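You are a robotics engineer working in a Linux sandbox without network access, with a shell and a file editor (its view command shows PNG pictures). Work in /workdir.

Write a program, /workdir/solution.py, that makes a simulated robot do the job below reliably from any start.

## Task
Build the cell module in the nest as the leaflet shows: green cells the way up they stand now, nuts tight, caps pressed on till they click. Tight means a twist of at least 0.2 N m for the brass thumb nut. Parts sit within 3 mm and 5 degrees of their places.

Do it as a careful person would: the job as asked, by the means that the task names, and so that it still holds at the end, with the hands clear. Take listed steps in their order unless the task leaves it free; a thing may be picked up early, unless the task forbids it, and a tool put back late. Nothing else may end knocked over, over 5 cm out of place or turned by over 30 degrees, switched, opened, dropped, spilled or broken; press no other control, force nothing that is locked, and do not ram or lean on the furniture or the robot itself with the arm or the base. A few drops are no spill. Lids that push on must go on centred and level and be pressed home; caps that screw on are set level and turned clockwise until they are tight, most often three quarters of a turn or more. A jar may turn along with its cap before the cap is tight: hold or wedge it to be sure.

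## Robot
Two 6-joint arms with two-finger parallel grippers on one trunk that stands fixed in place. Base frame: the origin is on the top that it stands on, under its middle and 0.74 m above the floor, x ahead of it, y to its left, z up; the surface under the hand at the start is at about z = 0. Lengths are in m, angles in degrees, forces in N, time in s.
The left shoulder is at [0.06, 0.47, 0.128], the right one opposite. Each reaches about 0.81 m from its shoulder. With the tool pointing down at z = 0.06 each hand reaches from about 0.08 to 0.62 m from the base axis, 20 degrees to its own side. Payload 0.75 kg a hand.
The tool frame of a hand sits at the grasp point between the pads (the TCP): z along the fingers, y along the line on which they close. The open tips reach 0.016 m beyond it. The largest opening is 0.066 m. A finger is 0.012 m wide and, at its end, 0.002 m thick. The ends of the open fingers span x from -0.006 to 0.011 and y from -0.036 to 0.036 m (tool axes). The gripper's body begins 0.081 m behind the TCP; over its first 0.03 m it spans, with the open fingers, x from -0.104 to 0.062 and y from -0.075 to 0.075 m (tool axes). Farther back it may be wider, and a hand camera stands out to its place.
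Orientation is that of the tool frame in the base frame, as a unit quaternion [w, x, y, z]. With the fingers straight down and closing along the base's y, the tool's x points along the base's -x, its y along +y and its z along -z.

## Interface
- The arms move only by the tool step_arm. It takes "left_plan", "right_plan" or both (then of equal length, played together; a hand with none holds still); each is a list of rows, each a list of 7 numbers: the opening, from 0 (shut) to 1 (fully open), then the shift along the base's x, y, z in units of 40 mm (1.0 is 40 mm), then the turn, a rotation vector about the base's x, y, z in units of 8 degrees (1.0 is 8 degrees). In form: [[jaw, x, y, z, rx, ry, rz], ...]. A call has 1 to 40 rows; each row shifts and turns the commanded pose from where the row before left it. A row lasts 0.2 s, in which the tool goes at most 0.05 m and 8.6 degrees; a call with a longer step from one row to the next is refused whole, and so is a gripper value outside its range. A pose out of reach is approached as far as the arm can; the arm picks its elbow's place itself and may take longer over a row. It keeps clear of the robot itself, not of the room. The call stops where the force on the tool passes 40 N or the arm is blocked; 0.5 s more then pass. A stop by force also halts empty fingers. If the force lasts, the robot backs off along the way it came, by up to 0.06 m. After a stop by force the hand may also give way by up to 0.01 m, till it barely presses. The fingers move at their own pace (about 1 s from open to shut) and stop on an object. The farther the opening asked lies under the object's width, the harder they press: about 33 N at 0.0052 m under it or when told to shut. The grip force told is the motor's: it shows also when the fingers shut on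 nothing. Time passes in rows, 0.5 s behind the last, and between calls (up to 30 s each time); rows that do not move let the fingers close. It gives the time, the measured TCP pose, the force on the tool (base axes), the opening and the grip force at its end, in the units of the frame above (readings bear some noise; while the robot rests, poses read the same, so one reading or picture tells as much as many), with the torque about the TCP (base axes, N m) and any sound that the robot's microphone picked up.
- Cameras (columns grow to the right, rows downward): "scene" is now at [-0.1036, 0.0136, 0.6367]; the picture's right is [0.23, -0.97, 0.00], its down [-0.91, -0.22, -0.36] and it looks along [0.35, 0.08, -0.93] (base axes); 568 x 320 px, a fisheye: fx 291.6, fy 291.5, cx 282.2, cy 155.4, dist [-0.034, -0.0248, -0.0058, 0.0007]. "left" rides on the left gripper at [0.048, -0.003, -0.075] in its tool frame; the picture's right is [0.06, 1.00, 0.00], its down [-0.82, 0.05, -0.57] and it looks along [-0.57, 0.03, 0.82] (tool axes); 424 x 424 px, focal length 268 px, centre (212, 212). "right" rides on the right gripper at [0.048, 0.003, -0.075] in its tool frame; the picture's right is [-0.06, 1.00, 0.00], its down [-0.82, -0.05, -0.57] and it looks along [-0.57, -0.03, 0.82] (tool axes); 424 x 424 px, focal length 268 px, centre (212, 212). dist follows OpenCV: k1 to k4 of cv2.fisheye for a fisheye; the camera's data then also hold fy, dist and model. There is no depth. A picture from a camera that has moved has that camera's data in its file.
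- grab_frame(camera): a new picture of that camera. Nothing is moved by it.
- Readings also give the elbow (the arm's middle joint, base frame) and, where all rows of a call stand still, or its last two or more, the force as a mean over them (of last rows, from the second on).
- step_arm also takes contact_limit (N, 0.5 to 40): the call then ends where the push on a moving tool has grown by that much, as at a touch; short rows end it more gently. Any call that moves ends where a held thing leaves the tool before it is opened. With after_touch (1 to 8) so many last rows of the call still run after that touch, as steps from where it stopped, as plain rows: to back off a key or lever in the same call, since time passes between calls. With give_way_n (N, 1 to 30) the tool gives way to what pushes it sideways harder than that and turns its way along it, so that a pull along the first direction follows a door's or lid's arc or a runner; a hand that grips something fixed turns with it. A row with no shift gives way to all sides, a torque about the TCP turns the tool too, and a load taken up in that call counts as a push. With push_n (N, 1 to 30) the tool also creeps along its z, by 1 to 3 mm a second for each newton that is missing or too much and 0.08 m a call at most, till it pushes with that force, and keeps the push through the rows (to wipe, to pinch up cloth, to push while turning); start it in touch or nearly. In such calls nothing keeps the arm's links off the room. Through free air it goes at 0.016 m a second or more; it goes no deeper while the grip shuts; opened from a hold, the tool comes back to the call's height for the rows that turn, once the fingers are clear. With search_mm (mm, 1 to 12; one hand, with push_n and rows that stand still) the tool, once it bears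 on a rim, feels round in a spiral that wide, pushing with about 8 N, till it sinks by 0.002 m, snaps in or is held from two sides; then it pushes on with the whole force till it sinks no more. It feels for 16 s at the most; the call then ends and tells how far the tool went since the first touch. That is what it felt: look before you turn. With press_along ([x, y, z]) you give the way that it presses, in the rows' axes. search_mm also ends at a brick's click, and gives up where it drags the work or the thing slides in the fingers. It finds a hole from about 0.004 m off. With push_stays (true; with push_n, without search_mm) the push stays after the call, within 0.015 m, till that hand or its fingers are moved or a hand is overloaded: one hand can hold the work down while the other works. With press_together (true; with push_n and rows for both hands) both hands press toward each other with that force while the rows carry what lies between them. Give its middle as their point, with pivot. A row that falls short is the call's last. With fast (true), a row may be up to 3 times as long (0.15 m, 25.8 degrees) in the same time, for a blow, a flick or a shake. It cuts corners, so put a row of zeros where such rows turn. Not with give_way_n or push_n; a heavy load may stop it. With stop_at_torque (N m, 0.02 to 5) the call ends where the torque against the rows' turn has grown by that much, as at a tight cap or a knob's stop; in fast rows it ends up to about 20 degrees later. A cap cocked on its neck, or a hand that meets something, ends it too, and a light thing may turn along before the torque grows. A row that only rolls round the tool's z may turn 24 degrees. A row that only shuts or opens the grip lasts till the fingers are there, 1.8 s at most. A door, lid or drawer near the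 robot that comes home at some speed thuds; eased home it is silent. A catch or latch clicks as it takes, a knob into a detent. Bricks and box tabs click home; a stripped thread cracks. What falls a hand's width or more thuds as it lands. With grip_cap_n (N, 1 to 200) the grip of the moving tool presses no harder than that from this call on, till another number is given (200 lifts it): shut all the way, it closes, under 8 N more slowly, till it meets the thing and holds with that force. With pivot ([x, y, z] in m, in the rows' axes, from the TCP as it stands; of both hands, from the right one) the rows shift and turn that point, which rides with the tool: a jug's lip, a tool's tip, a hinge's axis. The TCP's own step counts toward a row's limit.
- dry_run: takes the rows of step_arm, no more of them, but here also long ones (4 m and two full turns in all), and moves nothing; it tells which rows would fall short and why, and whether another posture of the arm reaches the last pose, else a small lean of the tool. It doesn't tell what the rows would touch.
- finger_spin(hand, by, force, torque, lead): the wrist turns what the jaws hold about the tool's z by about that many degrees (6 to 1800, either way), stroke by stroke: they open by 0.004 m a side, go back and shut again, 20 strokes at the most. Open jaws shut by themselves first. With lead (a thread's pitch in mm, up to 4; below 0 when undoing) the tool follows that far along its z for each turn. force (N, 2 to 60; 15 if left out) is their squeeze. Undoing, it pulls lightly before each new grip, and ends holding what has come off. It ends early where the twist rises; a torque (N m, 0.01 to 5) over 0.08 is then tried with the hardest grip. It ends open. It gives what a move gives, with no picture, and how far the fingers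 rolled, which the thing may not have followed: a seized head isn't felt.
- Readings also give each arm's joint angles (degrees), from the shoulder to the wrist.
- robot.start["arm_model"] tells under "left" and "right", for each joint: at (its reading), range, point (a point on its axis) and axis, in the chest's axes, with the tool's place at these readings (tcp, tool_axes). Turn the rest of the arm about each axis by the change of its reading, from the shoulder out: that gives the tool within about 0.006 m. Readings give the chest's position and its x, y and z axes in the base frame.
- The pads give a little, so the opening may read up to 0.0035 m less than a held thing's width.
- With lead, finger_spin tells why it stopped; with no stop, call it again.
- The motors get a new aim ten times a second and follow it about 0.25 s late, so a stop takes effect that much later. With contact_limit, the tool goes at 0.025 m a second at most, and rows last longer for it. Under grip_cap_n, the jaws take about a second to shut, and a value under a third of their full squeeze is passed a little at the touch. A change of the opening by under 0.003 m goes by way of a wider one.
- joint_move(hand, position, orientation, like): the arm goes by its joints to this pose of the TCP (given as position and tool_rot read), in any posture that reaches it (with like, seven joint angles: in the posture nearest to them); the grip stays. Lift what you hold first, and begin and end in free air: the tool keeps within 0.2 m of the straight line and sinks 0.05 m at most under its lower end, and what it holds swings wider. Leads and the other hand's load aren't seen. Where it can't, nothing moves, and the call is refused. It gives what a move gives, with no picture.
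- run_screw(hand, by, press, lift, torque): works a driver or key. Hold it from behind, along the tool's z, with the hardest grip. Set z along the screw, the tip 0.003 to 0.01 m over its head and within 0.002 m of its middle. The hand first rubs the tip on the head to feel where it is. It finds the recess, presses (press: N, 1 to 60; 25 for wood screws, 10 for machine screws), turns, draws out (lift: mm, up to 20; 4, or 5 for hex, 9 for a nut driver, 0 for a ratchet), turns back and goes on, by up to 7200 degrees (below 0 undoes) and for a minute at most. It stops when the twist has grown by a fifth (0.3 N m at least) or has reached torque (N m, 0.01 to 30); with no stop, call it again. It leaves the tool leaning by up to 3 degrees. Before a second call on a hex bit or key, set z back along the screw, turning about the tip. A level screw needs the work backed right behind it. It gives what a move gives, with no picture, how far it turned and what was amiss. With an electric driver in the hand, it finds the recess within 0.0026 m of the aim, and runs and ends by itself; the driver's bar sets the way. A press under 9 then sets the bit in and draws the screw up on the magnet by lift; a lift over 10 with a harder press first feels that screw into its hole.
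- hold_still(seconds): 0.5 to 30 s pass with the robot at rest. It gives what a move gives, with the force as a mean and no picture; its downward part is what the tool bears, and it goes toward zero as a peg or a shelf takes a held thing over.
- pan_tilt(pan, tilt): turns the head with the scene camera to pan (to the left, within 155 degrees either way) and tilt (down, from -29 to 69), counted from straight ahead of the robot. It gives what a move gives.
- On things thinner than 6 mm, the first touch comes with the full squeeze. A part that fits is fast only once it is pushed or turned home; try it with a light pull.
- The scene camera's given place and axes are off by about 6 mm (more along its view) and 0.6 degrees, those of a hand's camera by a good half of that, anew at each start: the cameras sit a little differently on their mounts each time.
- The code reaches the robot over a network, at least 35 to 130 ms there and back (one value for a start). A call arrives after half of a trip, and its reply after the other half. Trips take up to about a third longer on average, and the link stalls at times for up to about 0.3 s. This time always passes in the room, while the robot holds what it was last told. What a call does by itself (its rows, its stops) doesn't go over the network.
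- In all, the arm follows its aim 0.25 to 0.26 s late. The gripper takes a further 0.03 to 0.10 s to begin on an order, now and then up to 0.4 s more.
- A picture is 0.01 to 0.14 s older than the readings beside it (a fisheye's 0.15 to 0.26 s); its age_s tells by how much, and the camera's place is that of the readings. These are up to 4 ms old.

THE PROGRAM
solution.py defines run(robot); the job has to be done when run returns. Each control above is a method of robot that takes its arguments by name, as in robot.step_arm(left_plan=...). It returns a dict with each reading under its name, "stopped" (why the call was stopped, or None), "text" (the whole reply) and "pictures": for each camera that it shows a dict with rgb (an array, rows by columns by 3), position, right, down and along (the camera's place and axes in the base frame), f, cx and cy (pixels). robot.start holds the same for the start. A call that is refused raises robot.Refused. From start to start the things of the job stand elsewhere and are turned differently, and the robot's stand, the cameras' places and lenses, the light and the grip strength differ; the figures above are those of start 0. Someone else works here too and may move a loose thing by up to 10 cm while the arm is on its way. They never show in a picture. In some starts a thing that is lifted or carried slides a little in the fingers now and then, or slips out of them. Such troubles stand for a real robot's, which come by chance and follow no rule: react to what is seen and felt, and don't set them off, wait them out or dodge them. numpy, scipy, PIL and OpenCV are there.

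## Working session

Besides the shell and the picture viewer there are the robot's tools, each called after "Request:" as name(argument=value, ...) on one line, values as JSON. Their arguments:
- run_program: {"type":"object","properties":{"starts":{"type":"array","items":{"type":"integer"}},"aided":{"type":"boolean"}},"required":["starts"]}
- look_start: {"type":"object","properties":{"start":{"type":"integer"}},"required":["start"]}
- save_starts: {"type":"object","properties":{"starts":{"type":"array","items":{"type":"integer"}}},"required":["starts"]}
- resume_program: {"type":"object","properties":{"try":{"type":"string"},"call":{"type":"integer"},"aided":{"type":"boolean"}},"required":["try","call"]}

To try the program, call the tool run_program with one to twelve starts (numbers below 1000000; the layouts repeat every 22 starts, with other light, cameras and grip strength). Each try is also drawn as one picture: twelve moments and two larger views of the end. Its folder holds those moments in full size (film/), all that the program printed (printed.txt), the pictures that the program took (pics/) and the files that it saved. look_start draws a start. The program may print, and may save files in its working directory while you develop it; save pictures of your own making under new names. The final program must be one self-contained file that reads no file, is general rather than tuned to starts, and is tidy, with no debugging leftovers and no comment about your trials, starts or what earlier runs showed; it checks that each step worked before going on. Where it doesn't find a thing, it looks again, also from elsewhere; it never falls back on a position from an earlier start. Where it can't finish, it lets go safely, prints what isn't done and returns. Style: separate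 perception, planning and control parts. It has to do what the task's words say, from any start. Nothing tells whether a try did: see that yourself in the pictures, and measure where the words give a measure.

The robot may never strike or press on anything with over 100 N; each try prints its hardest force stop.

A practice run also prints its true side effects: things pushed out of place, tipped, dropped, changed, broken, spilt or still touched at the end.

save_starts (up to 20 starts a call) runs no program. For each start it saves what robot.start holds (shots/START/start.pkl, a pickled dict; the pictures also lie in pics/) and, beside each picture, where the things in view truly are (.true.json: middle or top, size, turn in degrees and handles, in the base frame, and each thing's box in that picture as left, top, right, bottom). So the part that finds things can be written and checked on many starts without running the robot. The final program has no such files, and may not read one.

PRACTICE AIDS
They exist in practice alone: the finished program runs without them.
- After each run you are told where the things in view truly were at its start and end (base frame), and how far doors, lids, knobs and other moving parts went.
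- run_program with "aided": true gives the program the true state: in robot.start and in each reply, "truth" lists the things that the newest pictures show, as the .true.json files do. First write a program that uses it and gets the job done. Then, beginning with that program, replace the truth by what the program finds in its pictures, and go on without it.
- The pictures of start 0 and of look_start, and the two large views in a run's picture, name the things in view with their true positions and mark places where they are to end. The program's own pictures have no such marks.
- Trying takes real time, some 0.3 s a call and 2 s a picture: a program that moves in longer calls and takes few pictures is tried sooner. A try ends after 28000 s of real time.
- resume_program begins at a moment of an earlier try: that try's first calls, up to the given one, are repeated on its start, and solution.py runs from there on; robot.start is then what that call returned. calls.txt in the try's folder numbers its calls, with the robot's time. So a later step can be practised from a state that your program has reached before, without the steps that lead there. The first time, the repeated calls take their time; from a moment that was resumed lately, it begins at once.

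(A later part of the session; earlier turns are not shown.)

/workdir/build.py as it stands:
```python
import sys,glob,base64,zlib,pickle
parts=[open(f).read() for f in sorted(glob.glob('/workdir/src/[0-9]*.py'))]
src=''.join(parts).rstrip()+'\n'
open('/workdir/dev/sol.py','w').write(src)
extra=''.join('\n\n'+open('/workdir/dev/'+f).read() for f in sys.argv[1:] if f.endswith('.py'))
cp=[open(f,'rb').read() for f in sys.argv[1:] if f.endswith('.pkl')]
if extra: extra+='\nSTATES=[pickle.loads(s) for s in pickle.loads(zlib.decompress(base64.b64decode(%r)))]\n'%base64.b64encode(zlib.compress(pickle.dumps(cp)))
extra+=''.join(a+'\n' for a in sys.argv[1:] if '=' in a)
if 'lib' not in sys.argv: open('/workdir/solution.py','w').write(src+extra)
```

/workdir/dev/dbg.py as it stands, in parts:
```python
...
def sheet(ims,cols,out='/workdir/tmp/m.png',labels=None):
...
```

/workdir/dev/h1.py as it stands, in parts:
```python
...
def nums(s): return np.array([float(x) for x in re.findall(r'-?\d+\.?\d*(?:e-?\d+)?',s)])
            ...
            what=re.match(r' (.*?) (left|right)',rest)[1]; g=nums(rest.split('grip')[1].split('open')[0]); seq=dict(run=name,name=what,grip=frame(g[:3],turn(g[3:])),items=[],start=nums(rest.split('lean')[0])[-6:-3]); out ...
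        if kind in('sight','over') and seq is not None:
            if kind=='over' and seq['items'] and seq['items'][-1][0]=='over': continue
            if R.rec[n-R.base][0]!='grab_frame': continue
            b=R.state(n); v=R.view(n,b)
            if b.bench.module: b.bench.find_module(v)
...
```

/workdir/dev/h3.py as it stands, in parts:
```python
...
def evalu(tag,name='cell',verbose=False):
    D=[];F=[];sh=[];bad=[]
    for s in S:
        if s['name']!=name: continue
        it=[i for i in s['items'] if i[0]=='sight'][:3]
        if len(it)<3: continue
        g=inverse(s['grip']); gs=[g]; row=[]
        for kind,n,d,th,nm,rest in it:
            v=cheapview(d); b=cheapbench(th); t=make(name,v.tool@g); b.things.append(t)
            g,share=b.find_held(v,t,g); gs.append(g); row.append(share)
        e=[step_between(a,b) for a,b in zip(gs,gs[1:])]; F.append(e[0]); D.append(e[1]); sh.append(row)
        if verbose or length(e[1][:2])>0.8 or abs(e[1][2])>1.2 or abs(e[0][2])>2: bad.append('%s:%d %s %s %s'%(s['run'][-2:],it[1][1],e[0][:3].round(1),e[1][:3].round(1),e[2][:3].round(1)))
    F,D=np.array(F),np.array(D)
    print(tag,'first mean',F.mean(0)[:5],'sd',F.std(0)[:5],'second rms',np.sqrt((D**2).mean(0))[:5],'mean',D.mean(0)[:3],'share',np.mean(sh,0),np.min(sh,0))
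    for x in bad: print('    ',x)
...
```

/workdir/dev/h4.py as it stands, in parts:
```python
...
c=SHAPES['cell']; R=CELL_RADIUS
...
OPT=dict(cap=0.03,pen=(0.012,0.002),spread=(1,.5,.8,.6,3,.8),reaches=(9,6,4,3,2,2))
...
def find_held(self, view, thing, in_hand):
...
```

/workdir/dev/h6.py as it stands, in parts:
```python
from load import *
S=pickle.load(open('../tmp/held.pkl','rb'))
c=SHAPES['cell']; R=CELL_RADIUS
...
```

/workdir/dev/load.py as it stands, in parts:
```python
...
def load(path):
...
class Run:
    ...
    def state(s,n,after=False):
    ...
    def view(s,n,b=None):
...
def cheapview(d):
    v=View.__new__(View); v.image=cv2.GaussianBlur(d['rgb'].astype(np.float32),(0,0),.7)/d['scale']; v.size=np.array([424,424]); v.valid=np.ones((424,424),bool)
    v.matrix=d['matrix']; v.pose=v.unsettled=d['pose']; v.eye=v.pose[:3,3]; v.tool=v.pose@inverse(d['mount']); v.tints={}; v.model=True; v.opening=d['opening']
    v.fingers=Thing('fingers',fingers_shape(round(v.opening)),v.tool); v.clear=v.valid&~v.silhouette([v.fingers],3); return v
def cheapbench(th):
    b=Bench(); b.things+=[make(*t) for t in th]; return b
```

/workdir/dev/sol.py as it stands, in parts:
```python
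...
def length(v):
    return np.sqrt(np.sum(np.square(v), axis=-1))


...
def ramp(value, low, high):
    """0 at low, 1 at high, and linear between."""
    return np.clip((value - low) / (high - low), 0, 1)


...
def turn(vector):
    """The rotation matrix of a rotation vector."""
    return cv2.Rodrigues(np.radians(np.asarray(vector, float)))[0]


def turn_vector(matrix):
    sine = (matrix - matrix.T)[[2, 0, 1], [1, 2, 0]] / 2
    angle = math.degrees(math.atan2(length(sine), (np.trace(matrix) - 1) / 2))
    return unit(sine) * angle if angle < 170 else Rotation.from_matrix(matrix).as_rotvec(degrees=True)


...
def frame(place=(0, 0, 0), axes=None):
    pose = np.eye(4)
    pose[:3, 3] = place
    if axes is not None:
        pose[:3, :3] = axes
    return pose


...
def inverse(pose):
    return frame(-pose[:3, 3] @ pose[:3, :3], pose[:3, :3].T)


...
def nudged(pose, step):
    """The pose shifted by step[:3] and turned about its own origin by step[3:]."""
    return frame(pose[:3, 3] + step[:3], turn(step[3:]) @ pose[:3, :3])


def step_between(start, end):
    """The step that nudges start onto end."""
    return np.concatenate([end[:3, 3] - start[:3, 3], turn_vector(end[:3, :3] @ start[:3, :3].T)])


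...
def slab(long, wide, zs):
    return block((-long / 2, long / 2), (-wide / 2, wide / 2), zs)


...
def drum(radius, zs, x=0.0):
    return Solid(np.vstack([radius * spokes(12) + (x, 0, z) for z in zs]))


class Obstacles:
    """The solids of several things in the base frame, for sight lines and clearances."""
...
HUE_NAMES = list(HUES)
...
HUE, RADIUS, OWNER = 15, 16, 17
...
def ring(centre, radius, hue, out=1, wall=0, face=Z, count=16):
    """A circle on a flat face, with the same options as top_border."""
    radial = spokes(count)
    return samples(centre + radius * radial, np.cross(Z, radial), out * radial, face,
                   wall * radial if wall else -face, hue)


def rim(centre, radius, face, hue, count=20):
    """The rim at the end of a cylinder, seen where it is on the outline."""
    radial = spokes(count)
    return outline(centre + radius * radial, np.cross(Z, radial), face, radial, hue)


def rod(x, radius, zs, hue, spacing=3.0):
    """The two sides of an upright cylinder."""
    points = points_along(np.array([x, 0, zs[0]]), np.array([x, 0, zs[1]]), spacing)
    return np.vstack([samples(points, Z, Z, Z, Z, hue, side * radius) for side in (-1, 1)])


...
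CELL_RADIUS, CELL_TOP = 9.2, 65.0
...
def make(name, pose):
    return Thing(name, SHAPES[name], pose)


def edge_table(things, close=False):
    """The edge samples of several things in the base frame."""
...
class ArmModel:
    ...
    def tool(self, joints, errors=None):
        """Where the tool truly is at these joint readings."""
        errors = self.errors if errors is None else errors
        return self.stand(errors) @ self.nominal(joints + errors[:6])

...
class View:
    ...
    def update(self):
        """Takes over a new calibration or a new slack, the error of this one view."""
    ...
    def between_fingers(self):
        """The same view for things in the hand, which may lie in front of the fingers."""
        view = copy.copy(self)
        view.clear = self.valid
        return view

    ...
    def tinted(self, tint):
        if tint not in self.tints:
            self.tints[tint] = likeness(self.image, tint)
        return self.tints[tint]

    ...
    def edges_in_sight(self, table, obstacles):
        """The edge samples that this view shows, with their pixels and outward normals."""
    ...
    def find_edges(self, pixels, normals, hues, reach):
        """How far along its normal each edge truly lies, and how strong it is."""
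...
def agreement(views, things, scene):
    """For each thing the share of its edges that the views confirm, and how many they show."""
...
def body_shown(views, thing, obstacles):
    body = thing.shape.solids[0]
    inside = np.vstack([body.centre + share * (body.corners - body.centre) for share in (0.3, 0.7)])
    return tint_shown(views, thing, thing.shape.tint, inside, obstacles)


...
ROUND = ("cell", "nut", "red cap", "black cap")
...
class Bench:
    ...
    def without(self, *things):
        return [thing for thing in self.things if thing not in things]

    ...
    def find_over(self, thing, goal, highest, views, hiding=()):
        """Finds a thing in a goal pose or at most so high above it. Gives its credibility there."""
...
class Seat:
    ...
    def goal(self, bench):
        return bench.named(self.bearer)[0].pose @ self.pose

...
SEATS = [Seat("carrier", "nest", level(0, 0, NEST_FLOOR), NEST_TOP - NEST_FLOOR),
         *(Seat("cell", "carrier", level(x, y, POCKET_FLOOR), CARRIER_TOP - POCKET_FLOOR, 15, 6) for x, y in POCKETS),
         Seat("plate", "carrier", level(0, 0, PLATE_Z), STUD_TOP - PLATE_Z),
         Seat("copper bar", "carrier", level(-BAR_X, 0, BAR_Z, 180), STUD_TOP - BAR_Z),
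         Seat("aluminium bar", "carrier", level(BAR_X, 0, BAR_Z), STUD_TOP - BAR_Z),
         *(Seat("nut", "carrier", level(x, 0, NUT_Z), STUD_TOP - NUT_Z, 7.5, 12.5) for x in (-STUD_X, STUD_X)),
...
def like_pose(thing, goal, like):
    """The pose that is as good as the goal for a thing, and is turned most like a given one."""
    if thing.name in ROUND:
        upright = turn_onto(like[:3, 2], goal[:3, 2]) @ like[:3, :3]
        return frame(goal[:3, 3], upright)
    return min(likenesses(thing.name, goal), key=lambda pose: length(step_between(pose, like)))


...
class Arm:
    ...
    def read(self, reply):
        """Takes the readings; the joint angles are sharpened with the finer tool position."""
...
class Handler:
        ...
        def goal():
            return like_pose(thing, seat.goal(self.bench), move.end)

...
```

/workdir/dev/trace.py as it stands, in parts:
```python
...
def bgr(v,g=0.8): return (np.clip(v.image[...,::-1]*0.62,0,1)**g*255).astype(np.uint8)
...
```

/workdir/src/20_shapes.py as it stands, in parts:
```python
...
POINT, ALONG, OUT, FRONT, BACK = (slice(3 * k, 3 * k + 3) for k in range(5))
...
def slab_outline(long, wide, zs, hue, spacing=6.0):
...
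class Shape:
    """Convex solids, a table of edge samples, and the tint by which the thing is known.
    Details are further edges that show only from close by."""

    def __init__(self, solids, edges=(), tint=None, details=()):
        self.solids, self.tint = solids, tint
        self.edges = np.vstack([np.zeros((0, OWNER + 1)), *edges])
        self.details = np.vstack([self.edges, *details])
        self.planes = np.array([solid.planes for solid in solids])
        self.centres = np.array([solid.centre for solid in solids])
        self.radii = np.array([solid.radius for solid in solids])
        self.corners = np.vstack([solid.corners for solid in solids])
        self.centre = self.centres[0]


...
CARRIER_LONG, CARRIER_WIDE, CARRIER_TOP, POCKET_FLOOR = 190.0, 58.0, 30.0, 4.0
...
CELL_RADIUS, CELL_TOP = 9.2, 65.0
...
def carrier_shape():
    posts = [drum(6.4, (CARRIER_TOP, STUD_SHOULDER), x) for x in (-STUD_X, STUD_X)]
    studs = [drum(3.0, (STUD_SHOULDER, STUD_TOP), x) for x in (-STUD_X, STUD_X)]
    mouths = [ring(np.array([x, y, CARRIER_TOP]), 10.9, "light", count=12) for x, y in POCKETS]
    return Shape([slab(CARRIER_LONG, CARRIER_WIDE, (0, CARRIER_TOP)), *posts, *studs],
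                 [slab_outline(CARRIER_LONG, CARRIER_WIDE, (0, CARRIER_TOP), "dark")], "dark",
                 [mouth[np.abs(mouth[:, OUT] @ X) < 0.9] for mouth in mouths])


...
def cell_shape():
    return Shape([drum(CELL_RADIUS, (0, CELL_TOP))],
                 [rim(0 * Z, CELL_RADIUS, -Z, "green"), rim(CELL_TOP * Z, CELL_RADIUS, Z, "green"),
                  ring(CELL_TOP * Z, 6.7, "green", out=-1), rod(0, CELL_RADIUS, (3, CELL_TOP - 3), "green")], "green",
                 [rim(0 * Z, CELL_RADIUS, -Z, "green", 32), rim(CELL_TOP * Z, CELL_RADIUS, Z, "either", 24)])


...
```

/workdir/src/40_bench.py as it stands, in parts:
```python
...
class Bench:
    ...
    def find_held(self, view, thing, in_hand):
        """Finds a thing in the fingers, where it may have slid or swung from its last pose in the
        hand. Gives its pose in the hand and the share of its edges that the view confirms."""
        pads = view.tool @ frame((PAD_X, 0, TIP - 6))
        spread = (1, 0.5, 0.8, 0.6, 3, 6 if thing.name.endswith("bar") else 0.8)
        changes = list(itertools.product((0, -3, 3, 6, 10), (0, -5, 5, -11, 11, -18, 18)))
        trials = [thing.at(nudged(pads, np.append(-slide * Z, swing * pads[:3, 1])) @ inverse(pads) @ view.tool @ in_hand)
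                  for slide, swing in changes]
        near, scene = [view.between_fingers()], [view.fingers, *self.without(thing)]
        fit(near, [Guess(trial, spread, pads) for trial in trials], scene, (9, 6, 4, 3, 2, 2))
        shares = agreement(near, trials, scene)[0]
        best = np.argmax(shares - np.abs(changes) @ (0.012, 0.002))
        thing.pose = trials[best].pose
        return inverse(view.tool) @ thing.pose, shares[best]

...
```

```bash
cd /workdir/dev && python - <<'E'
import re
s=open('h1.py').read()
s=s.replace("        if kind in('sight','over')","""        if kind=='PLAN' and seq: x=nums(rest.split('lean')[0])[-6:]; seq['pose']=frame(x[:3],turn(x[3:]))
        if kind=='confirm' and seq and 'g0' not in seq: seq['pose']=nudged(seq['pose'],nums(rest)[-6:])
        if kind=='shut' and seq and not seq['items']:
            b=R.state(n); arm=b.rig.arms[0 if 'left_plan' in R.rec[n-R.base][1] else 1]; offset=inverse(arm.model.tool(arm.joints))@seq['pose']@seq['grip']
            seq['g0']=frame(offset[:3, 3] * (1, 0, 1), turn(turn_vector(offset[:3, :3]) * Y)) @ inverse(seq['grip'])
        if kind in('sight','over')""")
open('h1.py','w').write(s)
s=open('h3.py').read().replace("g=inverse(s['grip'])","g=s['g0']"); open('h3.py','w').write(s)
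E
python h1.py held 022_start44 022_start35 022_start36 022_start26
cat > h7.py <<'E'
from h4 import *
def model(k):
    P=dict(bot_g=rim(0*Z,9.3,-Z,'green',32),bot_l=rim(0*Z,8.9,-Z,'light',32),rod_g=rod(0,9.4,(3,CELL_TOP-3),'green'),rod_e=rod(0,R,(3,CELL_TOP-3),'either'),
      top_e=rim(64.7*Z,8.9,Z,'either',32),disc_e=ring(CELL_TOP*Z,6.45,'either',out=-1,count=24),disc_l=ring(CELL_TOP*Z,6.45,'light',out=-1,count=24))
    return np.vstack([P[x] for x in k.split()])
for k in ('bot_g bot_l rod_g rod_e top_e disc_e',):
    c.details=model(k)
    for sp in ((1,.5,1.2,.6,2,.8),(.25,.25,.25,.3,1.5,.4),(.12,.2,.2,.3,1,.3)):
        OPT.update(cap=.03,pen=(.012,.004),reaches=(6,4,3,2,2),spread=sp); evalu(str(sp))
E
python h7.py
```

```text
70 295
(1, 0.5, 1.2, 0.6, 2, 0.8) first mean [ 0.02 -0.24  0.03 -0.11  0.14] sd [0.43 0.48 0.79 0.47 0.23] second rms [0.19 0.11 0.31 0.14 0.15] mean [ 0.09  0.02 -0.15] share [0.75 0.74 0.7 ] [0.68 0.63 0.58]
     35:338 [ 0.9 -0.6  2.3] [-0.1  0.  -0. ] [ 1.2  0.3 -0.2]
     36:326 [-1.5 -0.7 -2.2] [ 0.3  0.1 -0.3] [0.3 0.2 0.4]
(0.25, 0.25, 0.25, 0.3, 1.5, 0.4) first mean [-0.01 -0.27  0.14  0.    0.  ] sd [0.45 0.41 0.71 0.33 0.46] second rms [0.14 0.12 0.11 0.17 0.17] mean [ 0.05  0.01 -0.01] share [0.71 0.72 0.69] [0.61 0.54 0.54]
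     44:215 [-0.  -0.4  3.4] [-0.2 -0.2  0. ] [-0.  -0.1 -0.1]
     35:338 [ 0.8 -0.6  2.9] [-0.  -0.  -0.1] [ 0.3  0.1 -0.1]
(0.12, 0.2, 0.2, 0.3, 1, 0.3) first mean [-0.   -0.27  0.12  0.05 -0.01] sd [0.44 0.4  0.73 0.33 0.5 ] second rms [0.15 0.12 0.12 0.17 0.18] mean [ 0.03 -0.   -0.  ] share [0.68 0.7  0.67] [0.55 0.53 0.52]
     44:215 [ 0.  -0.4  3.4] [-0.2 -0.2  0.1] [-0.1 -0.1  0. ]
     35:338 [ 0.8 -0.6  3. ] [-0. -0.  0.] [ 0.2  0.  -0.1]
```

```bash
cd /workdir && python - <<'E'
import re
def sub(f,a,b):
    s=open(f).read(); assert s.count(a)==1,(f,a,s.count(a)); open(f,'w').write(s.replace(a,b))
open('dev/ed.py','w').write('''def sub(f,a,b):
    import glob
    f=glob.glob('/workdir/src/%s*'%f)[0] if '/' not in f else f
    s=open(f).read(); assert s.count(a)==1,(f,a,s.count(a)); open(f,'w').write(s.replace(a,b))
''')
f='src/20_shapes.py'
sub(f,'''    Details are further edges that show only from close by."""''','''    Details, if there are any, take the place of the edges in views from close by."""''')
sub(f,"self.details = np.vstack([self.edges, *details])","self.details = np.vstack(details) if details else self.edges")
sub(f,'''    return Shape([slab(CARRIER_LONG, CARRIER_WIDE, (0, CARRIER_TOP)), *posts, *studs],
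                 [slab_outline(CARRIER_LONG, CARRIER_WIDE, (0, CARRIER_TOP), "dark")], "dark",
                 [mouth[np.abs(mouth[:, OUT] @ X) < 0.9] for mouth in mouths])''','''    border = slab_outline(CARRIER_LONG, CARRIER_WIDE, (0, CARRIER_TOP), "dark")
    return Shape([slab(CARRIER_LONG, CARRIER_WIDE, (0, CARRIER_TOP)), *posts, *studs], [border], "dark",
                 [border, *(mouth[np.abs(mouth[:, OUT] @ X) < 0.9] for mouth in mouths)])''')
sub(f,'''    return Shape([drum(CELL_RADIUS, (0, CELL_TOP))],
                 [rim(0 * Z, CELL_RADIUS, -Z, "green"), rim(CELL_TOP * Z, CELL_RADIUS, Z, "green"),
                  ring(CELL_TOP * Z, 6.7, "green", out=-1), rod(0, CELL_RADIUS, (3, CELL_TOP - 3), "green")], "green",
                 [rim(0 * Z, CELL_RADIUS, -Z, "green", 32), rim(CELL_TOP * Z, CELL_RADIUS, Z, "either", 24)])''','''    top, sides = CELL_TOP * Z, (3, CELL_TOP - 3)
    edges = [rim(0 * Z, CELL_RADIUS, -Z, "green"), rim(top, CELL_RADIUS, Z, "green"),
             ring(top, 6.45, "either", out=-1), rod(0, CELL_RADIUS, sides, "green")]
    details = [rim(0 * Z, 9.3, -Z, "green", 32), rim(0 * Z, 8.9, -Z, "light", 32), rim(top - 0.3 * Z, 8.9, Z, "either", 32),
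               ring(top, 6.45, "either", out=-1, count=24), rod(0, 9.4, sides, "green"), rod(0, CELL_RADIUS, sides, "either")]
    return Shape([drum(CELL_RADIUS, (0, CELL_TOP))], edges, "green", details)''')
f='src/40_bench.py'
sub(f,'spread = (1, 0.5, 0.8, 0.6, 3, 6 if','spread = (0.6, 0.4, 0.6, 0.5, 2, 6 if')
sub(f,'np.abs(changes) @ (0.012, 0.002)','np.abs(changes) @ (0.012, 0.004)')
E
python build.py lib; awk -F'[][]' '$2>=840' runs/022_start36/log.txt | cut -c1-210
```

```text
[840]   over black cap 0.36 [ 0.16 -0.56  2.22 -0.61  0.7  -0.  ] side 0.6 up 2.2 ptp 0.3 slack [-0.3   0.09  1.28]
[840] CHECKPOINT 19 red cap t=0 cpu 139
[842]   confirm red cap True 0.69 [ 0.54  0.87  0.75  0.58  0.72 -2.04]
[842]   ENDS red cap [0.   1.34] [0. 1.] turned  [192.2  47.5  19.2] [   0.2 -142.6    6.2]
[842] PLAN red cap right cost 15.66 via [158.5  -6.5   8.5] [100.8 -41.8 100.8] [192.2  47.5  19.2] [   9.2 -142.2    3.1] lean 37 15 grip [9. 0. 6.] [  0. -75.   0.] open 32 32
[845]   confirm red cap True 0.52 [-0.8  -0.81 -0.14  0.01 -0.54  0.18]
[850]     shut 17.4 [-1.6  0.4  4.9]
[851]   set_down [158.5  -6.5   8.5] [100.8 -41.8 100.8]
[853]   sight 0.54 moved [-3.12 -0.09  7.16 -0.03  9.57  0.22] slack [-0.02  0.   -0.01] off [ 0.11  0.6  36.68 -6.7  -6.87 -0.18]
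[854]     bring [ 0.04 -1.18  9.86 -0.56 -0.06 -0.02] [ 2.4 15.8 -2.9]
[855]     bring [-0.85 -0.12  4.18  0.13  0.22  0.16] [-0.3  0.   3. ]
[856]     bring [ 0.39 -0.34 -1.67 -0.03 -0.07 -0.15] [ 0.6 -0.4  3.7]
[859]   confirm red cap True 0.54 [ 1.07  0.35 -0.03  0.99  1.    0.35]
[859] CHECKPOINT 19 red cap t=0 cpu 142
[859] PLAN red cap left cost 9.35 via [106.  -41.5   8.5] [ 35.2  84.9 -35.2] [159.5  -6.1   8.5] [ 35.4  86.3 -34.6] lean 6 8 grip [-10.2   0.   12.2] [ 0.  82.5  0. ] open 32 32
[862]   confirm red cap True 0.52 [ 0.62 -0.48  0.57 -0.32 -0.31 -0.83]
[867]     shut 17.2 [-0.7  1.8  2.9]
[868]   set_down [106.  -41.5   8.5] [ 35.2  84.9 -35.2]
[870]   sight 0.43 moved [ 1.11 -0.35 -2.61 -0.05 -0.25 -0.11] slack [-0.   -0.33  0.3 ] off [-2.79 -1.27 48.03 -0.33 -0.24 -0.04]
[871]     bring [-0.91 -0.07 13.45 -0.07  0.16  0.13] [-0.3 -2.3  4.1]
[872]     bring [ 0.29 -1.07  4.76  0.07  0.01  0.03] [-0.3  0.8  2.8]
[873]     bring [ 1.12 -1.12  2.91  0.09 -0.16 -0.05] [-0.4 -3.8 13.8]
[876]   confirm red cap True 0.49 [-0.07  0.25  0.53  0.06  0.06 -1.07]
[876] CHECKPOINT 19 red cap t=0 cpu 144
[876] PLAN red cap right cost 3.09 final [105.9 -41.2   9. ] [100.2 -42.6 100.1] lean 45 45 grip [ 8.8  0.  16.3] [   0. -135.    0.] open 32 32
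[879]   confirm red cap True 0.51 [ 0.22 -0.7   0.81 -0.45 -0.43  0.36]
[884]     shut 17.2 [0.6 0.1 5.2]
[887]   sight 0.62 moved [ 0.74 -0.04  0.04 -0.01  0.61 -0.02] slack [-0.65 -0.11  0.59] off [-1.17 -1.36 57.63  0.03  0.24  0.06]
[888]     bring [-0.76 -1.11 23.65 -0.15  0.08  0.01] [-5.9 -5.3  1.3]
[889]   sight 0.77 moved [ 3.22  0.12 -0.83  0.02 11.46  0.03] slack [-0.29 -0.07  0.6 ] off [-2.23 -0.45 26.54  2.93 11.19 -0.13]
[890]     bring [-1.31 -0.85 16.26 -0.26  0.32  0.08] [ 9.5 14.  -0.5]
[891]     bring [-0.6  -1.55 17.57 -0.52 -0.03 -0.19] [ 8.4  9.7 -2.3]
[892]     bring [ 0.52  0.57 17.59  0.18 -0.38 -0.12] [ -8.5 -10.   -0.6]
[893]   >> step_arm stopped in row 3 (right hand): the force on the tool changed by as much as 
[893]     bring [ 0.52  0.52 17.59  0.55  0.12 -0.22] [-7.  -9.3 -2.8]
[894]   sight 0.89 moved [-0.09 -0.01  0.07  0.   -0.18  0.  ] slack [-0.61  0.04  1.14] off [ 0.09  1.03 18.07  0.78  0.03  0.22]
[897]     bring [ 0.83 -0.85 26.83 -0.14 -0.13 -0.02] [6.  7.3 1.6]
[898]   sight 0.84 moved [-1.68 -0.12  2.39  0.05 -3.32  0.06] slack [-0.16  0.16  2.56] off [ 0.94 -0.75 25.39 -1.09 -3.07 -0.19]
[899]     bring [ 0.9  -0.56 21.54 -0.02 -0.57 -0.02] [-6.1 -7.2 -0.9]
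[900]     bring [-0.15  0.23 20.79  0.16 -0.15  0.08] [-4.1 -5.5  1. ]
[901]   >> step_arm stopped in row 5 (right hand): the force on the tool changed by as much as 
[901]     bring [-0.02 -0.45 17.27  0.51  0.29  0.16] [ -8.7 -10.7  -1.7]
[902]   >> step_arm stopped in row 6 (right hand): the force on the tool changed by as much as 
[902]     bring [ 1.7  -2.21 16.55  0.2  -0.03  0.02] [-8.  -9.3 -2.1]
[903]   sight 0.91 moved [ 0.25 -0.1   0.21  0.09  1.21  0.12] slack [-0.65  0.11  1.01] off [ 1.42 -2.78 14.93  0.1   0.88 -0.33]
[906]     bring [ 2.16 -1.45 28.52 -0.2  -0.05 -0.08] [ 9.3 10.2  1.6]
[907]   sight 0.77 moved [ 0.29 -0.04  0.11  0.09  1.33  0.11] slack [-0.93 -0.31 -0.19] off [ 1.84 -1.64 27.36  0.19  1.13  0.33]
[908]     bring [-0.28 -0.02 17.88 -0.22  0.33 -0.02] [12.5 14.2 -0.5]
[909]   >> step_arm stopped in row 5 (right hand): the force on the tool changed by as much as 
[909]     bring [-0.24 -0.58 13.41 -0.05  0.29 -0.09] [-5.2 -8.  -2.2]
[910]   >> step_arm stopped in row 5 (right hand): the force on the tool changed by as much as 
[910]     bring [-1.25 -0.33 13.3   0.02  0.13  0.22] [-4.6 -6.6 -1.9]
[911]   sight 0.79 moved [-0.76 -0.07 -0.55  0.07 -3.54  0.08] slack [-0.96  0.05  0.04] off [-0.45 -0.26 13.57 -1.01 -3.25  0.17]
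[914]     bring [ 0.18 -0.03 27.36 -0.12 -0.27 -0.04] [-0.2 -0.4  2.9]
[915]   sight 0.89 moved [ 0.43 -0.02  0.41  0.04  2.04  0.06] slack [-1.16  0.01 -1.25] off [-0.26 -0.   25.93  0.32  1.55 -0.08]
[916]     bring [ 1.23 -0.85 17.73 -0.23 -0.05  0.2 ] [13.3 15.5 -0.3]
[917]     bring [ 0.93 -0.76 18.03 -0.19 -0.02  0.19] [13.  13.3 -1.5]
[918]     bring [-0.   -0.08 17.59 -0.2   0.07 -0.26] [12.7 15.6 -0.9]
[919]   >> step_arm stopped in row 6 (right hand): the force on the tool changed by as much as 
[919]     bring [-2.34  0.27  7.86 -0.28  0.38  0.45] [-4.7 -5.5 -3.8]
[920]     bring [-2.12  0.35  7.84 -0.29  0.19  0.53] [2.  4.7 3.1]
[921]   sight 0.93 moved [ 0.13 -0.   -0.05  0.08  0.36  0.1 ] slack [-0.05  0.03 -0.07] off [-1.93  0.27  9.27 -0.44  0.99  0.07]
[923] SETBACK the red cap does not go into its seat
[923] CHECKPOINT 19 red cap t=1447 cpu 148
[923]   set_down [  98.5 -111.     0. ] [ 0.  0. 60.]
[925]   sight 0.75 moved [ 0.08  0.32  0.26 -0.04  1.25 -0.05] slack [0. 0. 0.] off [ 0.36  1.03 45.63 -0.97  0.59 -0.09]
[926]     bring [ 0.64 -0.02 13.59  0.03 -0.23  0.08] [1.1 1.9 4. ]
[927]     bring [ 0.25  0.87  5.04  0.07 -0.12  0.02] [0.4 0.7 3.6]
[928]     bring [-0.65  0.27 -0.38  0.03  0.15  0.02] [0.9 2.4 6.6]
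[931]   confirm red cap True 0.59 [ 0.87  2.8   0.   -0.    0.   -0.  ]
[931] PLAN red cap right cost 0.00 final [  99.4 -108.2    0. ] [-0.  0. 90.] lean 0 0 grip [ 2.5  0.  21. ] [  0. 180.   0.] open 32 32
[933]   confirm red cap True 0.69 [-0.19 -0.77 -0.    0.    0.    0.  ]
[938]     shut 17.3 [ 0.3 -0.8  5.8]
[941]   sight 0.91 moved [-0.37 -0.05 -0.01  0.06 -3.68  0.  ] slack [-0.01  0.37  0.97] off [ 0.5  -0.16 60.54  3.07 -1.76  0.09]
[942]     bring [-0.2   0.84 28.57  0.17 -0.04 -0.23] [-0.5 -0.4  3.8]
[943]   sight 0.80 moved [-0.05 -0.04  0.02 -0.05 -0.39 -0.01] slack [-0.2   0.66  0.83] off [-0.26  1.1  28.38  0.42 -0.25 -0.04]
[944]     bring [ 0.38  1.07 22.    0.29 -0.06  0.03] [0.3 1.1 2.8]
[945]     bring [ 0.8  -0.15 17.87  0.06  0.01  0.02] [0.6 1.9 4.1]
[946]     bring [ 0.81 -0.61 16.96 -0.05 -0.04  0.07] [2.4 3.5 3.4]
[947]   >> step_arm ('', ['heard: snap'])
[947]     bring [-0.85  0.16  3.34 -0.18  0.07  0.02] [-0.6  1.1 10.5]
[948]   sight 0.84 moved [-0.08  0.06 -0.04 -0.1  -0.52 -0.01] slack [0.13 0.32 0.83] off [-0.71  0.14  3.36  0.38  0.02  0.05]
[951]   over red cap 0.75 [-1.25 -0.01  4.11  0.86 -0.01 -0.  ] side 1.3 up 4.1 ptp 0.3 slack [-0.19  0.67  0.82]
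[951] CHECKPOINT 19 red cap t=0 cpu 151
[952] CHECKPOINT end cpu 151
```

```bash
cd /workdir && awk -F'[][]' '$2>=624 && $2<=740' runs/022_start36/log.txt | cut -c1-190; cd dev; python - <<'E'
import cv2
from dbg import sheet
fs='0654_confirm 0662_sight 0664_sight 0672_over 0676_over 0690_over 0710_over 0720_over 0722_confirm 0736_confirm 0738_confirm 0754_over'.split()
import glob
fs=[f for n in '0654 0662 0669 0672 0676 0690 0710 0720 0722 0736 0738 0754'.split() for f in glob.glob('../runs/022_start36/o'+n+'*')]
sheet([cv2.imread(f)[380:720,230:620] for f in fs],4,labels=[f[-17:] for f in fs])
E
```

```text
[624]   over nut 0.59 [ 0.23  0.27  4.52 -0.3   0.08 -0.  ] side 0.4 up 4.5 ptp 0.1 slack [-0.03 -1.59  0.74]
[624] CHECKPOINT 17 nut t=0 cpu 119
[624] PLAN nut left cost 0.92 final [442.8 210.3  -1.1] [  0.6   0.2 -15. ] lean 23 23 grip [ 4.2  0.  19.2] [   0.  -157.5    0. ] open 40 40
[626]   confirm nut True 0.77 [-0.28 -0.14  1.07 -0.65 -0.13  0.  ]
[631]     shut 26.0 [-13.9   7.7   0.1]
[633]   >> step_arm stopped in row 1 (left hand): the held thing left the tool; the commanded p
[633] SETBACK the nut slipped out of the fingers
[633]   FORGET nut [441.6 210.7  41.4] [  0.5   0.6 -14.9]
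[633] CHECKPOINT 17 nut t=901 cpu 119
[643]   found nut 0.65 [422.9 188.2  -1.9] [11.   1.8 -0. ] tilt 11
[643] PLAN NONE nut ['[422.9 188.2  -1.9] [11.   1.8 -0. ]']
[643] SETBACK there is no way to grip the nut
[643]   FORGET nut [422.9 188.2  -1.9] [11.   1.8 -0. ]
[643] CHECKPOINT 17 nut t=0 cpu 122
[652]   found nut 0.65 [422.5 186.7  -3.2] [3.1 5.4 0. ] tilt 6
[652] PLAN nut left cost 2.87 final [422.5 186.7  -3.2] [ 3.1  5.4 -0.3] lean 28 23 grip [ 4.8  0.  21.5] [   0.  -157.5    0. ] open 40 40
[654]   confirm nut True 0.74 [-0.35 -0.35  1.09  0.13 -0.19 -0.09]
[659]     shut 25.3 [-11.6   6.7   0.7]
[662]   sight 0.49 moved [ 0.71 -0.43  1.39  0.03  6.05  0.08] slack [-0.82  0.08  1.88] off [-1.43 -1.4  57.21 -6.11  1.31 -0.46]
[663]     bring [ 1.52  1.38 25.94 -0.02 -0.03  0.16] [-8.  20.  -5.3]
[664]   sight 0.61 moved [ -4.65  -0.07  -0.04  -0.02 -18.8   -0.02] slack [-0.61  0.18  1.48] off [ 2.75  6.13 24.22 18.21 -5.01  0.12]
[665]     bring [ 1.83  0.95 17.59  0.57 -0.22  0.03] [ 10.  -17.7  -0.3]
[666]     bring [ 0.45  0.86 18.46  0.14 -0.05  0.11] [ 10.5 -16.1  -0.5]
[667]     bring [-0.51  0.62 14.85 -0.05 -0.03 -0.18] [-1.1  3.2  1.8]
[668]     bring [-0.22 -0.8  10.89 -0.67  0.02 -0.12] [ 1.3 -0.5  9.8]
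[669]   sight 0.63 moved [-0.21  0.01  0.04 -0.02  0.46 -0.03] slack [-0.32 -0.1   0.11] off [-0.29 -0.85  9.44 -1.08  0.35 -0.27]
[672]   over nut 0.23 [-0.66 -0.88 10.38  0.13 -0.12  0.  ] side 1.1 up 10.4 ptp 0.1 slack [-0.57 -0.02  0.61]
[672] CHECKPOINT 17 nut t=0 cpu 125
[676]   over nut 0.19 [ 0.03 -0.85  6.36  0.06 -0.04  0.  ] side 0.9 up 6.4 ptp 0.0 slack [-0.26  0.33  1.15]
[679]     shut 26.9 [ -6.1 -10.    0. ]
[680]     rolled 315.9 to 157.8 twist 0.04 26.9 [-2.  -4.2 -0.2]
[683]   over nut 0.18 [ 0.32 -0.34  6.94  0.05  0.07 -0.  ] side 0.5 up 6.9 ptp 0.0 slack [-0.28  0.2   0.76]
[686]     shut 24.0 [ 5.5  7.7 -0.5]
[687]     rolled 316.1 to 158.7 twist -0.02 23.7 [3.5 2.8 0.4]
[690]   over nut 0.22 [ 0.02  0.38 -0.73  0.14  0.11  0.  ] side 0.4 up -0.7 ptp 0.1 slack [-0.14  0.17  0.5 ]
[693]     shut 25.4 [1.1 3.9 5.2]
[694]     rolled 315.9 to 158.2 twist -0.01 25.3 [1.  1.7 2.4]
[697]   over nut 0.18 [-0.17  0.17  1.63  0.03  0.05  0.  ] side 0.2 up 1.6 ptp 0.0 slack [-0.26  0.29  0.79]
[700]     shut 26.2 [ 5.7 12.8  0.6]
[701]     rolled 316.1 to 158.4 twist 0.04 26.2 [ 0.1  0.  -0.8]
[704]   over nut 0.21 [ 0.1   0.51 -1.51  0.08  0.13  0.  ] side 0.5 up -1.5 ptp 0.1 slack [-0.12  0.09  0.37]
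[706]     shut 25.3 [-4.1 -7.3  0.7]
[707]     rolled 315.8 to 157.8 twist -0.02 25.3 [-0.2  0.6  2.1]
[710]   over nut 0.15 [ 0.27 -0.35  1.39  0.08 -0.25  0.  ] side 0.4 up 1.4 ptp 0.1 slack [-0.25  0.04  0.45]
[710] SETBACK the nut does not sit in its seat
[710]   FORGET nut [272.5 -86.   85.4] [-0.1 -0.3 74. ]
[710] CHECKPOINT 17 nut t=0 cpu 126
[720]   over nut 0.20 [-0.03  0.74  1.    0.25 -0.12 -0.  ] side 0.7 up 1.0 ptp 0.1 slack [0. 0. 0.]
[720]   found nut 0.76 [268.3 -73.7 105.2] [ 72.  121.7 -31.8] tilt 137
[720] PLAN nut right cost 10.23 via [ 85.7 -51.5  12.6] [-0. 90. -0.] [268.3 -73.7 105.2] [ 76.1 118.5 -30. ] lean 47 0 grip [-11.   0.   9.] [ 0. 90.  0.] open 40 40
[722]   confirm nut True 0.57 [ 0.09 -0.45  0.42 -0.66 -0.36  0.21]
[727]     shut 25.1 [-2.2 -0.9  2.7]
[728]   set_down [ 85.7 -51.5  12.6] [-0. 90. -0.]
[730]   sight 0.49 moved [-0.18  0.08  0.82  0.   -2.82 -0.17] slack [-0.54 -0.17 -0.28] off [-1.02  0.84 44.46  0.31 -2.75  0.31]
[731]     bring [-1.04  0.45 14.47  0.25 -0.09  0.29] [-0.7  1.2  3.1]
[732]     bring [-0.15  0.02  4.32  0.19 -0.02  0.11] [-0.5  0.6  3.4]
[733]     bring [ 0.45  0.35  1.3   0.27 -0.02  0.14] [ 0.3  0.8 11.2]
[736]   confirm nut True 0.28 [ 1.06  0.45  0.43 -0.   -0.7  -0.4 ]
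[736] CHECKPOINT 17 nut t=0 cpu 131
[736] PLAN nut right cost 3.64 final [ 86.8 -51.   13. ] [126.3  -0.4 127.8] lean 44 45 grip [ 7.8  0.  16.8] [   0. -135.    0.] open 40 40
[738]   confirm nut True 0.51 [ 1.45  0.38  0.23 -0.01 -1.19 -0.42]
```

View /workdir/tmp/m.png

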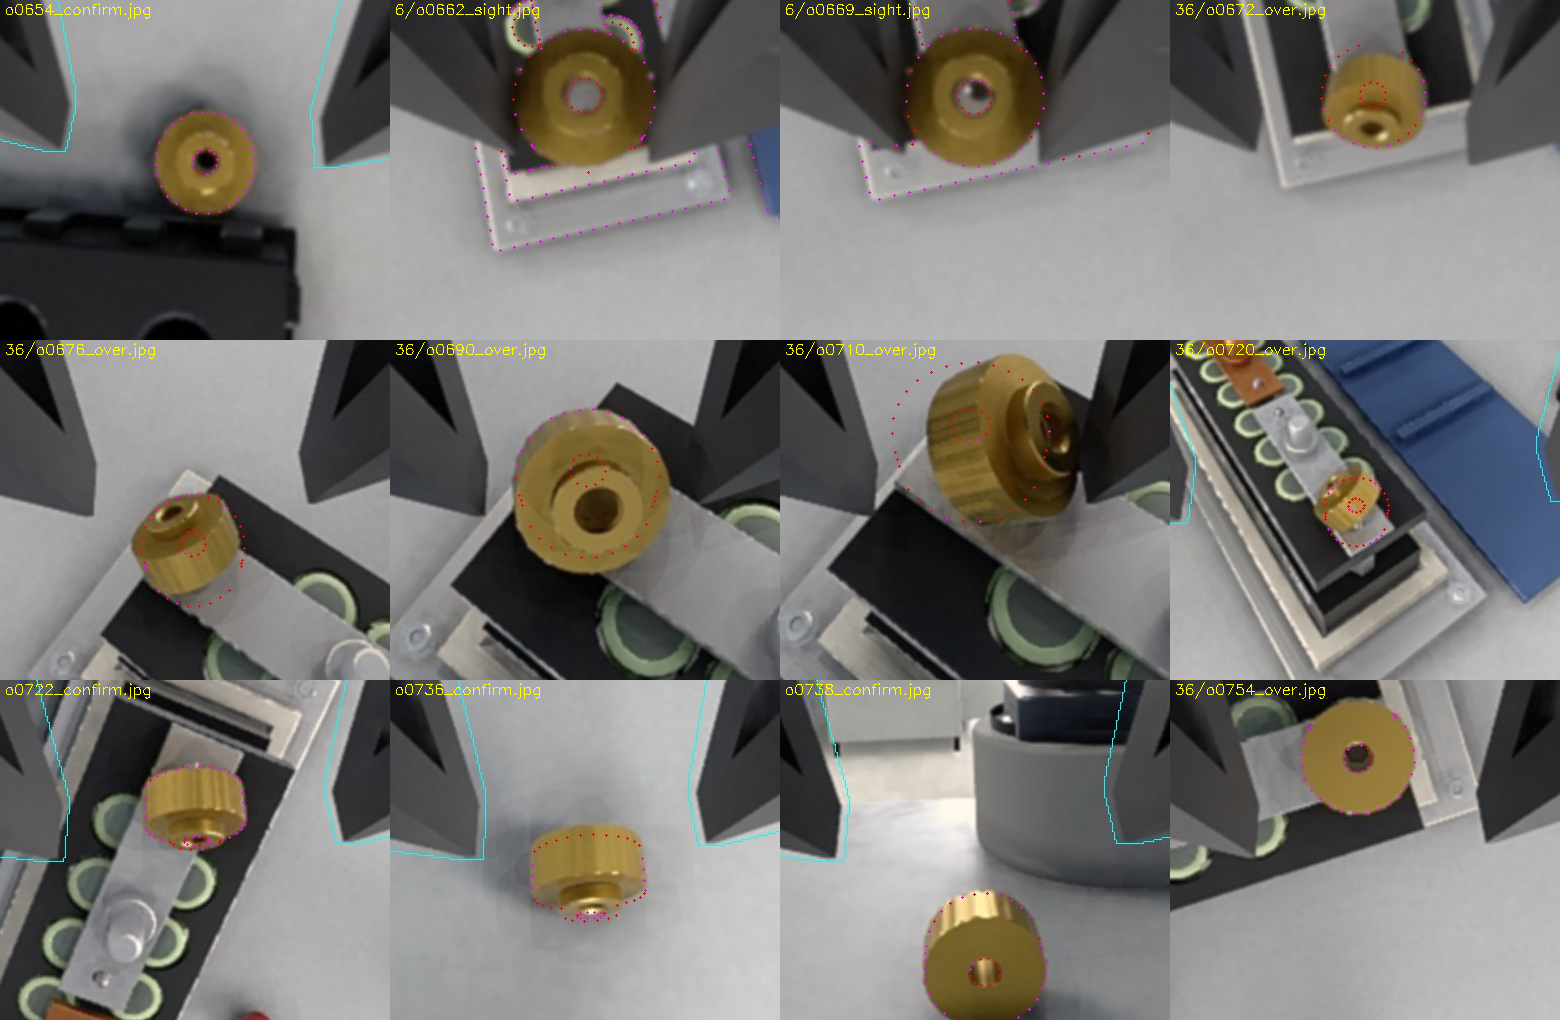

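```bash
cd /workdir/dev && cat > h8.py <<'E'
from load import *
import collections,re
S=pickle.load(open('../tmp/held.pkl','rb'))
res=collections.defaultdict(list); out=collections.defaultdict(list)
def misses(v,t,scene,tag):
    base=t.shape.details; keys=[(HUE_NAMES[int(r[HUE])],'rod' if r[RADIUS] else 'z%.0f r%.0f'%(r[2],length(r[:2])) if t.name in ROUND else 'z%.0f'%r[2]) for r in base]
    tb=edge_table([t],True); ks=sorted(set(keys)); tb[:,OWNER]=[ks.index(k) for k in keys]
    tb,px,n=v.edges_in_sight(tb,Obstacles(scene)); m,s=v.find_edges(px,n,tb[:,HUE].astype(int),3)
    for o,a,b in zip(tb[:,OWNER],m,s): res[t.name,tag,ks[int(o)]].append((a,b))
for s in S:
    name=s['name']; g=s.get('g0')
    if g is None: continue
    for k,(kind,n,d,th,nm,rest) in enumerate(s['items']):
        if kind=='sight' and k>0: continue
        v=cheapview(d); b=cheapbench(th); t=make(name,v.tool@g); b.things.append(t); w=v.between_fingers()
        if kind=='sight': b.find_held(v,t,g); misses(w,t,[v.fingers,*b.without(t)],'held')
        elif SEATS[nm].name==name:
            if nm==0: b.things=[x for x in b.things if x.name!='carrier' or x is t]
            seat=SEATS[nm]; goal=like_pose(t,seat.goal(b),t.pose); sc=b.find_over(t,goal,seat.mouth+3,[w],[v.fingers]); scene=[v.fingers,*b.without(t)]
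            sh,seen=agreement([w],[t],scene); tint=np.mean(body_shown([w],t,Obstacles(scene)) or [-1]); misses(w,t,scene,'over')
            out[name].append('%.2f(%.2f %.2f %.0f)'%(sc,sh[0],tint,step_between(goal,t.pose)[2]))
for k in out: print(k,' '.join(out[k]))
last=None
for k in sorted(res):
    a=np.array(res[k]); g=a[a[:,1]>.02,0]
    if k[:2]!=last: print('\n',*k[:2],end=': '); last=k[:2]
    if len(g)>5: print('%s %s %+.2f/%.2f s%.2f'%(*k[2],np.median(g),np.median(np.abs(g-np.median(g))),np.median(a[:,1])),end=' | ')
E
python h8.py
```

```text
cell 0.00(0.16 0.00 1) 0.02(0.23 0.00 1) 0.04(0.22 0.10 1) 0.01(0.20 0.00 2) 0.02(0.18 0.05 1) 0.00(0.00 -1.00 1) 0.01(0.28 0.00 1) 0.03(0.26 0.00 -0) 0.02(0.18 0.01 1) 0.04(0.20 0.08 0) 0.02(0.12 0.01 0) 0.01(0.21 0.00 2) 0.00(0.18 0.00 2) 0.02(0.28 0.00 2) 0.01(0.21 0.00 0) 0.00(0.12 0.00 2) 0.00(0.00 -1.00 1) 0.08(0.23 0.18 1) 0.02(0.20 0.00 1) 0.04(0.17 0.01 1) 0.02(0.16 0.00 2) 0.01(0.15 0.00 1) 0.01(0.26 0.02 2) 0.01(0.21 0.00 2) 0.01(0.26 0.00 1) 0.01(0.16 0.01 2) 0.01(0.22 0.00 1) 0.00(0.00 -1.00 1) 0.01(0.30 0.00 2) 0.03(0.24 0.00 2) 0.03(0.24 0.01 2) 0.07(0.22 0.12 0) 0.01(0.10 0.03 1) 0.61(0.95 -1.00 1) 0.01(0.22 0.00 0) 0.15(0.59 0.19 7)
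nut 0.62(0.76 1.00 11) 0.74(0.91 1.00 10) 0.57(0.71 1.00 11) 0.24(0.30 1.00 12) 0.71(0.88 1.00 8)
black cap 0.32(0.42 0.88 16) 0.23(0.32 0.84 12)
red cap 0.54(1.00 -1.00 5) 0.53(1.00 -1.00 5)

 aluminium bar held: either rod -0.31/0.34 s0.04 | either z20 -0.21/0.39 s0.13 | either z3 -0.03/0.23 s0.19 | light z3 -0.42/0.38 s0.12 | 
 black cap held: dark rod -0.22/0.26 s0.02 | dark z0 r9 +0.02/0.24 s0.09 | dark z17 r9 +0.12/0.41 s0.18 | 
 black cap over: dark rod +0.34/0.96 s0.06 | dark z0 r9 -0.01/0.24 s0.06 | dark z17 r9 -0.21/1.22 s0.02 | 
 carrier held: dark z30 -0.08/0.12 s0.31 | light z30 -0.03/0.32 s0.07 | 
 cell held: either rod -0.09/0.22 s0.12 | either z65 r6 -0.02/0.36 s0.09 | either z65 r9 +0.01/0.37 s0.11 | green rod +0.07/0.29 s0.05 | green z0 r9 +0.01/0.19 s0.09 | light z0 r9 +0.01/0.18 s0.20 | 
 cell over: either rod +0.13/1.03 s0.09 | either z65 r6 -0.14/0.97 s0.03 | either z65 r9 +0.07/1.15 s0.06 | green rod +0.03/0.20 s0.00 | 
 copper bar held: copper z0 -0.25/0.38 s0.16 | copper z3 -0.04/0.24 s0.13 | either rod +0.25/0.31 s0.03 | either z20 -0.69/1.59 s0.04 | 
 nut held: brass rod -0.38/0.44 s0.07 | brass z14 r13 -0.09/0.37 s0.08 | brass z4 r13 +0.17/0.49 s0.05 | dark z0 r3 +0.60/2.19 s0.26 | dark z14 r3 +0.88/0.68 s0.13 | either z0 r6 +0.31/1.11 s0.02 | 
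 nut over: brass rod -0.07/0.30 s0.11 | brass z14 r13 +0.02/0.22 s0.11 | brass z4 r13 +0.45/0.39 s0.05 | dark z14 r3 +0.37/0.30 s0.16 | 
 plate held: dark z10 -0.10/0.14 s0.32 | 
 red cap held: red rod +0.10/0.55 s0.03 | red z0 r9 +0.07/0.20 s0.20 | red z17 r9 -0.00/0.23 s0.09 | 
 red cap over: red rod +0.21/0.13 s0.27 | red z0 r9 -0.15/0.10 s0.22 | red z17 r9 +0.08/0.13 s0.24 | 
```

```bash
cd /workdir/dev && sed -i 's/b=R.state(n); v=R.view(n,b)/b=R.state(n-1); v=R.view(n,b)/' h1.py && python h1.py held 022_start44 022_start35 022_start36 022_start26 && python h8.py | grep -v held
```

```text
70 295
carrier 0.74(0.79 0.93 -0) 0.76(0.80 1.00 0) 0.80(0.86 0.92 -0) 0.76(0.81 0.92 -2)
cell 0.50(0.82 0.47 2) 0.32(0.95 0.25 1) 0.73(0.98 0.58 1) 0.59(0.82 0.57 0) 0.74(0.86 0.68 1) 0.82(0.95 0.69 0) 0.23(0.83 0.20 1) 0.84(0.96 0.83 3) 0.33(0.72 0.35 1) 0.56(0.80 0.56 1) 0.55(0.80 0.54 1) 0.59(0.78 0.60 1) 0.23(0.91 0.17 1) 0.41(0.83 0.38 2) 0.72(0.92 0.62 1) 0.32(0.84 0.29 1) 0.58(0.87 0.51 2) 0.49(0.78 0.48 3) 0.48(0.87 0.43 1) 0.47(0.84 0.43 3) 0.69(0.83 0.65 2) 0.39(0.84 0.35 2) 0.46(0.81 0.43 2) 0.24(0.81 0.22 1) 0.47(0.76 0.47 2) 0.53(0.78 0.53 2) 0.74(0.84 0.70 2) 0.48(0.80 0.47 1) 0.61(0.77 0.63 1) 0.55(0.77 0.55 2) 0.49(0.81 0.48 5) 0.35(0.74 0.36 2) 0.37(0.78 0.37 2) 0.59(0.79 0.59 2) 0.84(0.93 0.84 2) 0.18(0.71 0.18 7) 0.21(0.90 0.17 1) 0.15(0.59 0.19 7)
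plate 0.81(0.90 0.80 2) 0.78(0.89 0.71 2)
copper bar 0.69(0.76 1.00 3) 0.73(0.79 1.00 -0)
aluminium bar 0.41(0.83 0.98 3) 0.58(0.86 1.00 2)
nut 0.55(0.67 0.98 10) 0.69(0.84 0.97 10) 0.54(0.65 1.00 10) 0.22(0.28 1.00 10) 0.68(0.83 1.00 8)
black cap 0.48(0.63 0.88 5) 0.31(0.41 0.96 3)
red cap 0.76(1.00 1.00 5) 0.71(1.00 1.00 4)

 aluminium bar over: either rod -0.47/0.48 s0.10 | either z20 -0.51/0.54 s0.15 | either z3 -0.01/0.11 s0.29 | light z3 -0.48/0.43 s0.21 | 
 black cap over: dark rod +0.46/0.65 s0.08 | dark z0 r9 +0.58/0.65 s0.02 | dark z17 r9 +0.13/0.25 s0.10 | 
 carrier over: dark z30 +0.03/0.09 s0.32 | light z30 -0.08/0.22 s0.13 | 
 cell over: either rod +0.13/0.34 s0.23 | either z65 r6 +0.23/0.18 s0.23 | either z65 r9 +0.15/0.19 s0.29 | green rod +0.23/0.32 s0.07 | 
 copper bar over: copper z0 -0.22/0.22 s0.17 | copper z3 -0.02/0.23 s0.13 | either rod -1.25/0.94 s0.03 | either z20 -1.01/1.01 s0.09 | 
 nut over: brass rod +0.08/0.28 s0.11 | brass z14 r13 +0.07/0.27 s0.11 | brass z4 r13 +0.50/0.41 s0.05 | dark z14 r3 +0.52/0.31 s0.16 | 
 plate over: dark z10 +0.02/0.06 s0.36 | 
 red cap over: red rod +0.20/0.12 s0.27 | red z0 r9 -0.08/0.12 s0.21 | red z17 r9 +0.08/0.16 s0.26 | 
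```

```bash
cd /workdir/dev && cat > h9.py <<'E'
from load import *
R=Run('022_start26'); S=pickle.load(open('../tmp/held.pkl','rb')); V=[R.view(n) for n in (183,195,171,153)]
V+=[cheapview(i[2]) for s in S if s['name']=='cell' for i in s['items'] if i[0]=='over' and (s['run'][-2:],i[1]) in (('44',250),('35',225),('36',143),('35',345))]
ims=[]
for v in V:
    red,green,blue=np.moveaxis(v.image,-1,0)+.03
    t=ramp(green/blue,1.06,1.14)*ramp(green/red,1.0,1.035)*ramp(green,.2,.3)
    ims+=[bgr(v)[::-1,::-1][150:,80:340].copy(),np.dstack([t*0,t*255,v.tinted('green')*255]).astype(np.uint8)[::-1,::-1][150:,80:340].copy()]
sheet(ims,6)
E
python h9.py
```

```text
(no output)
```

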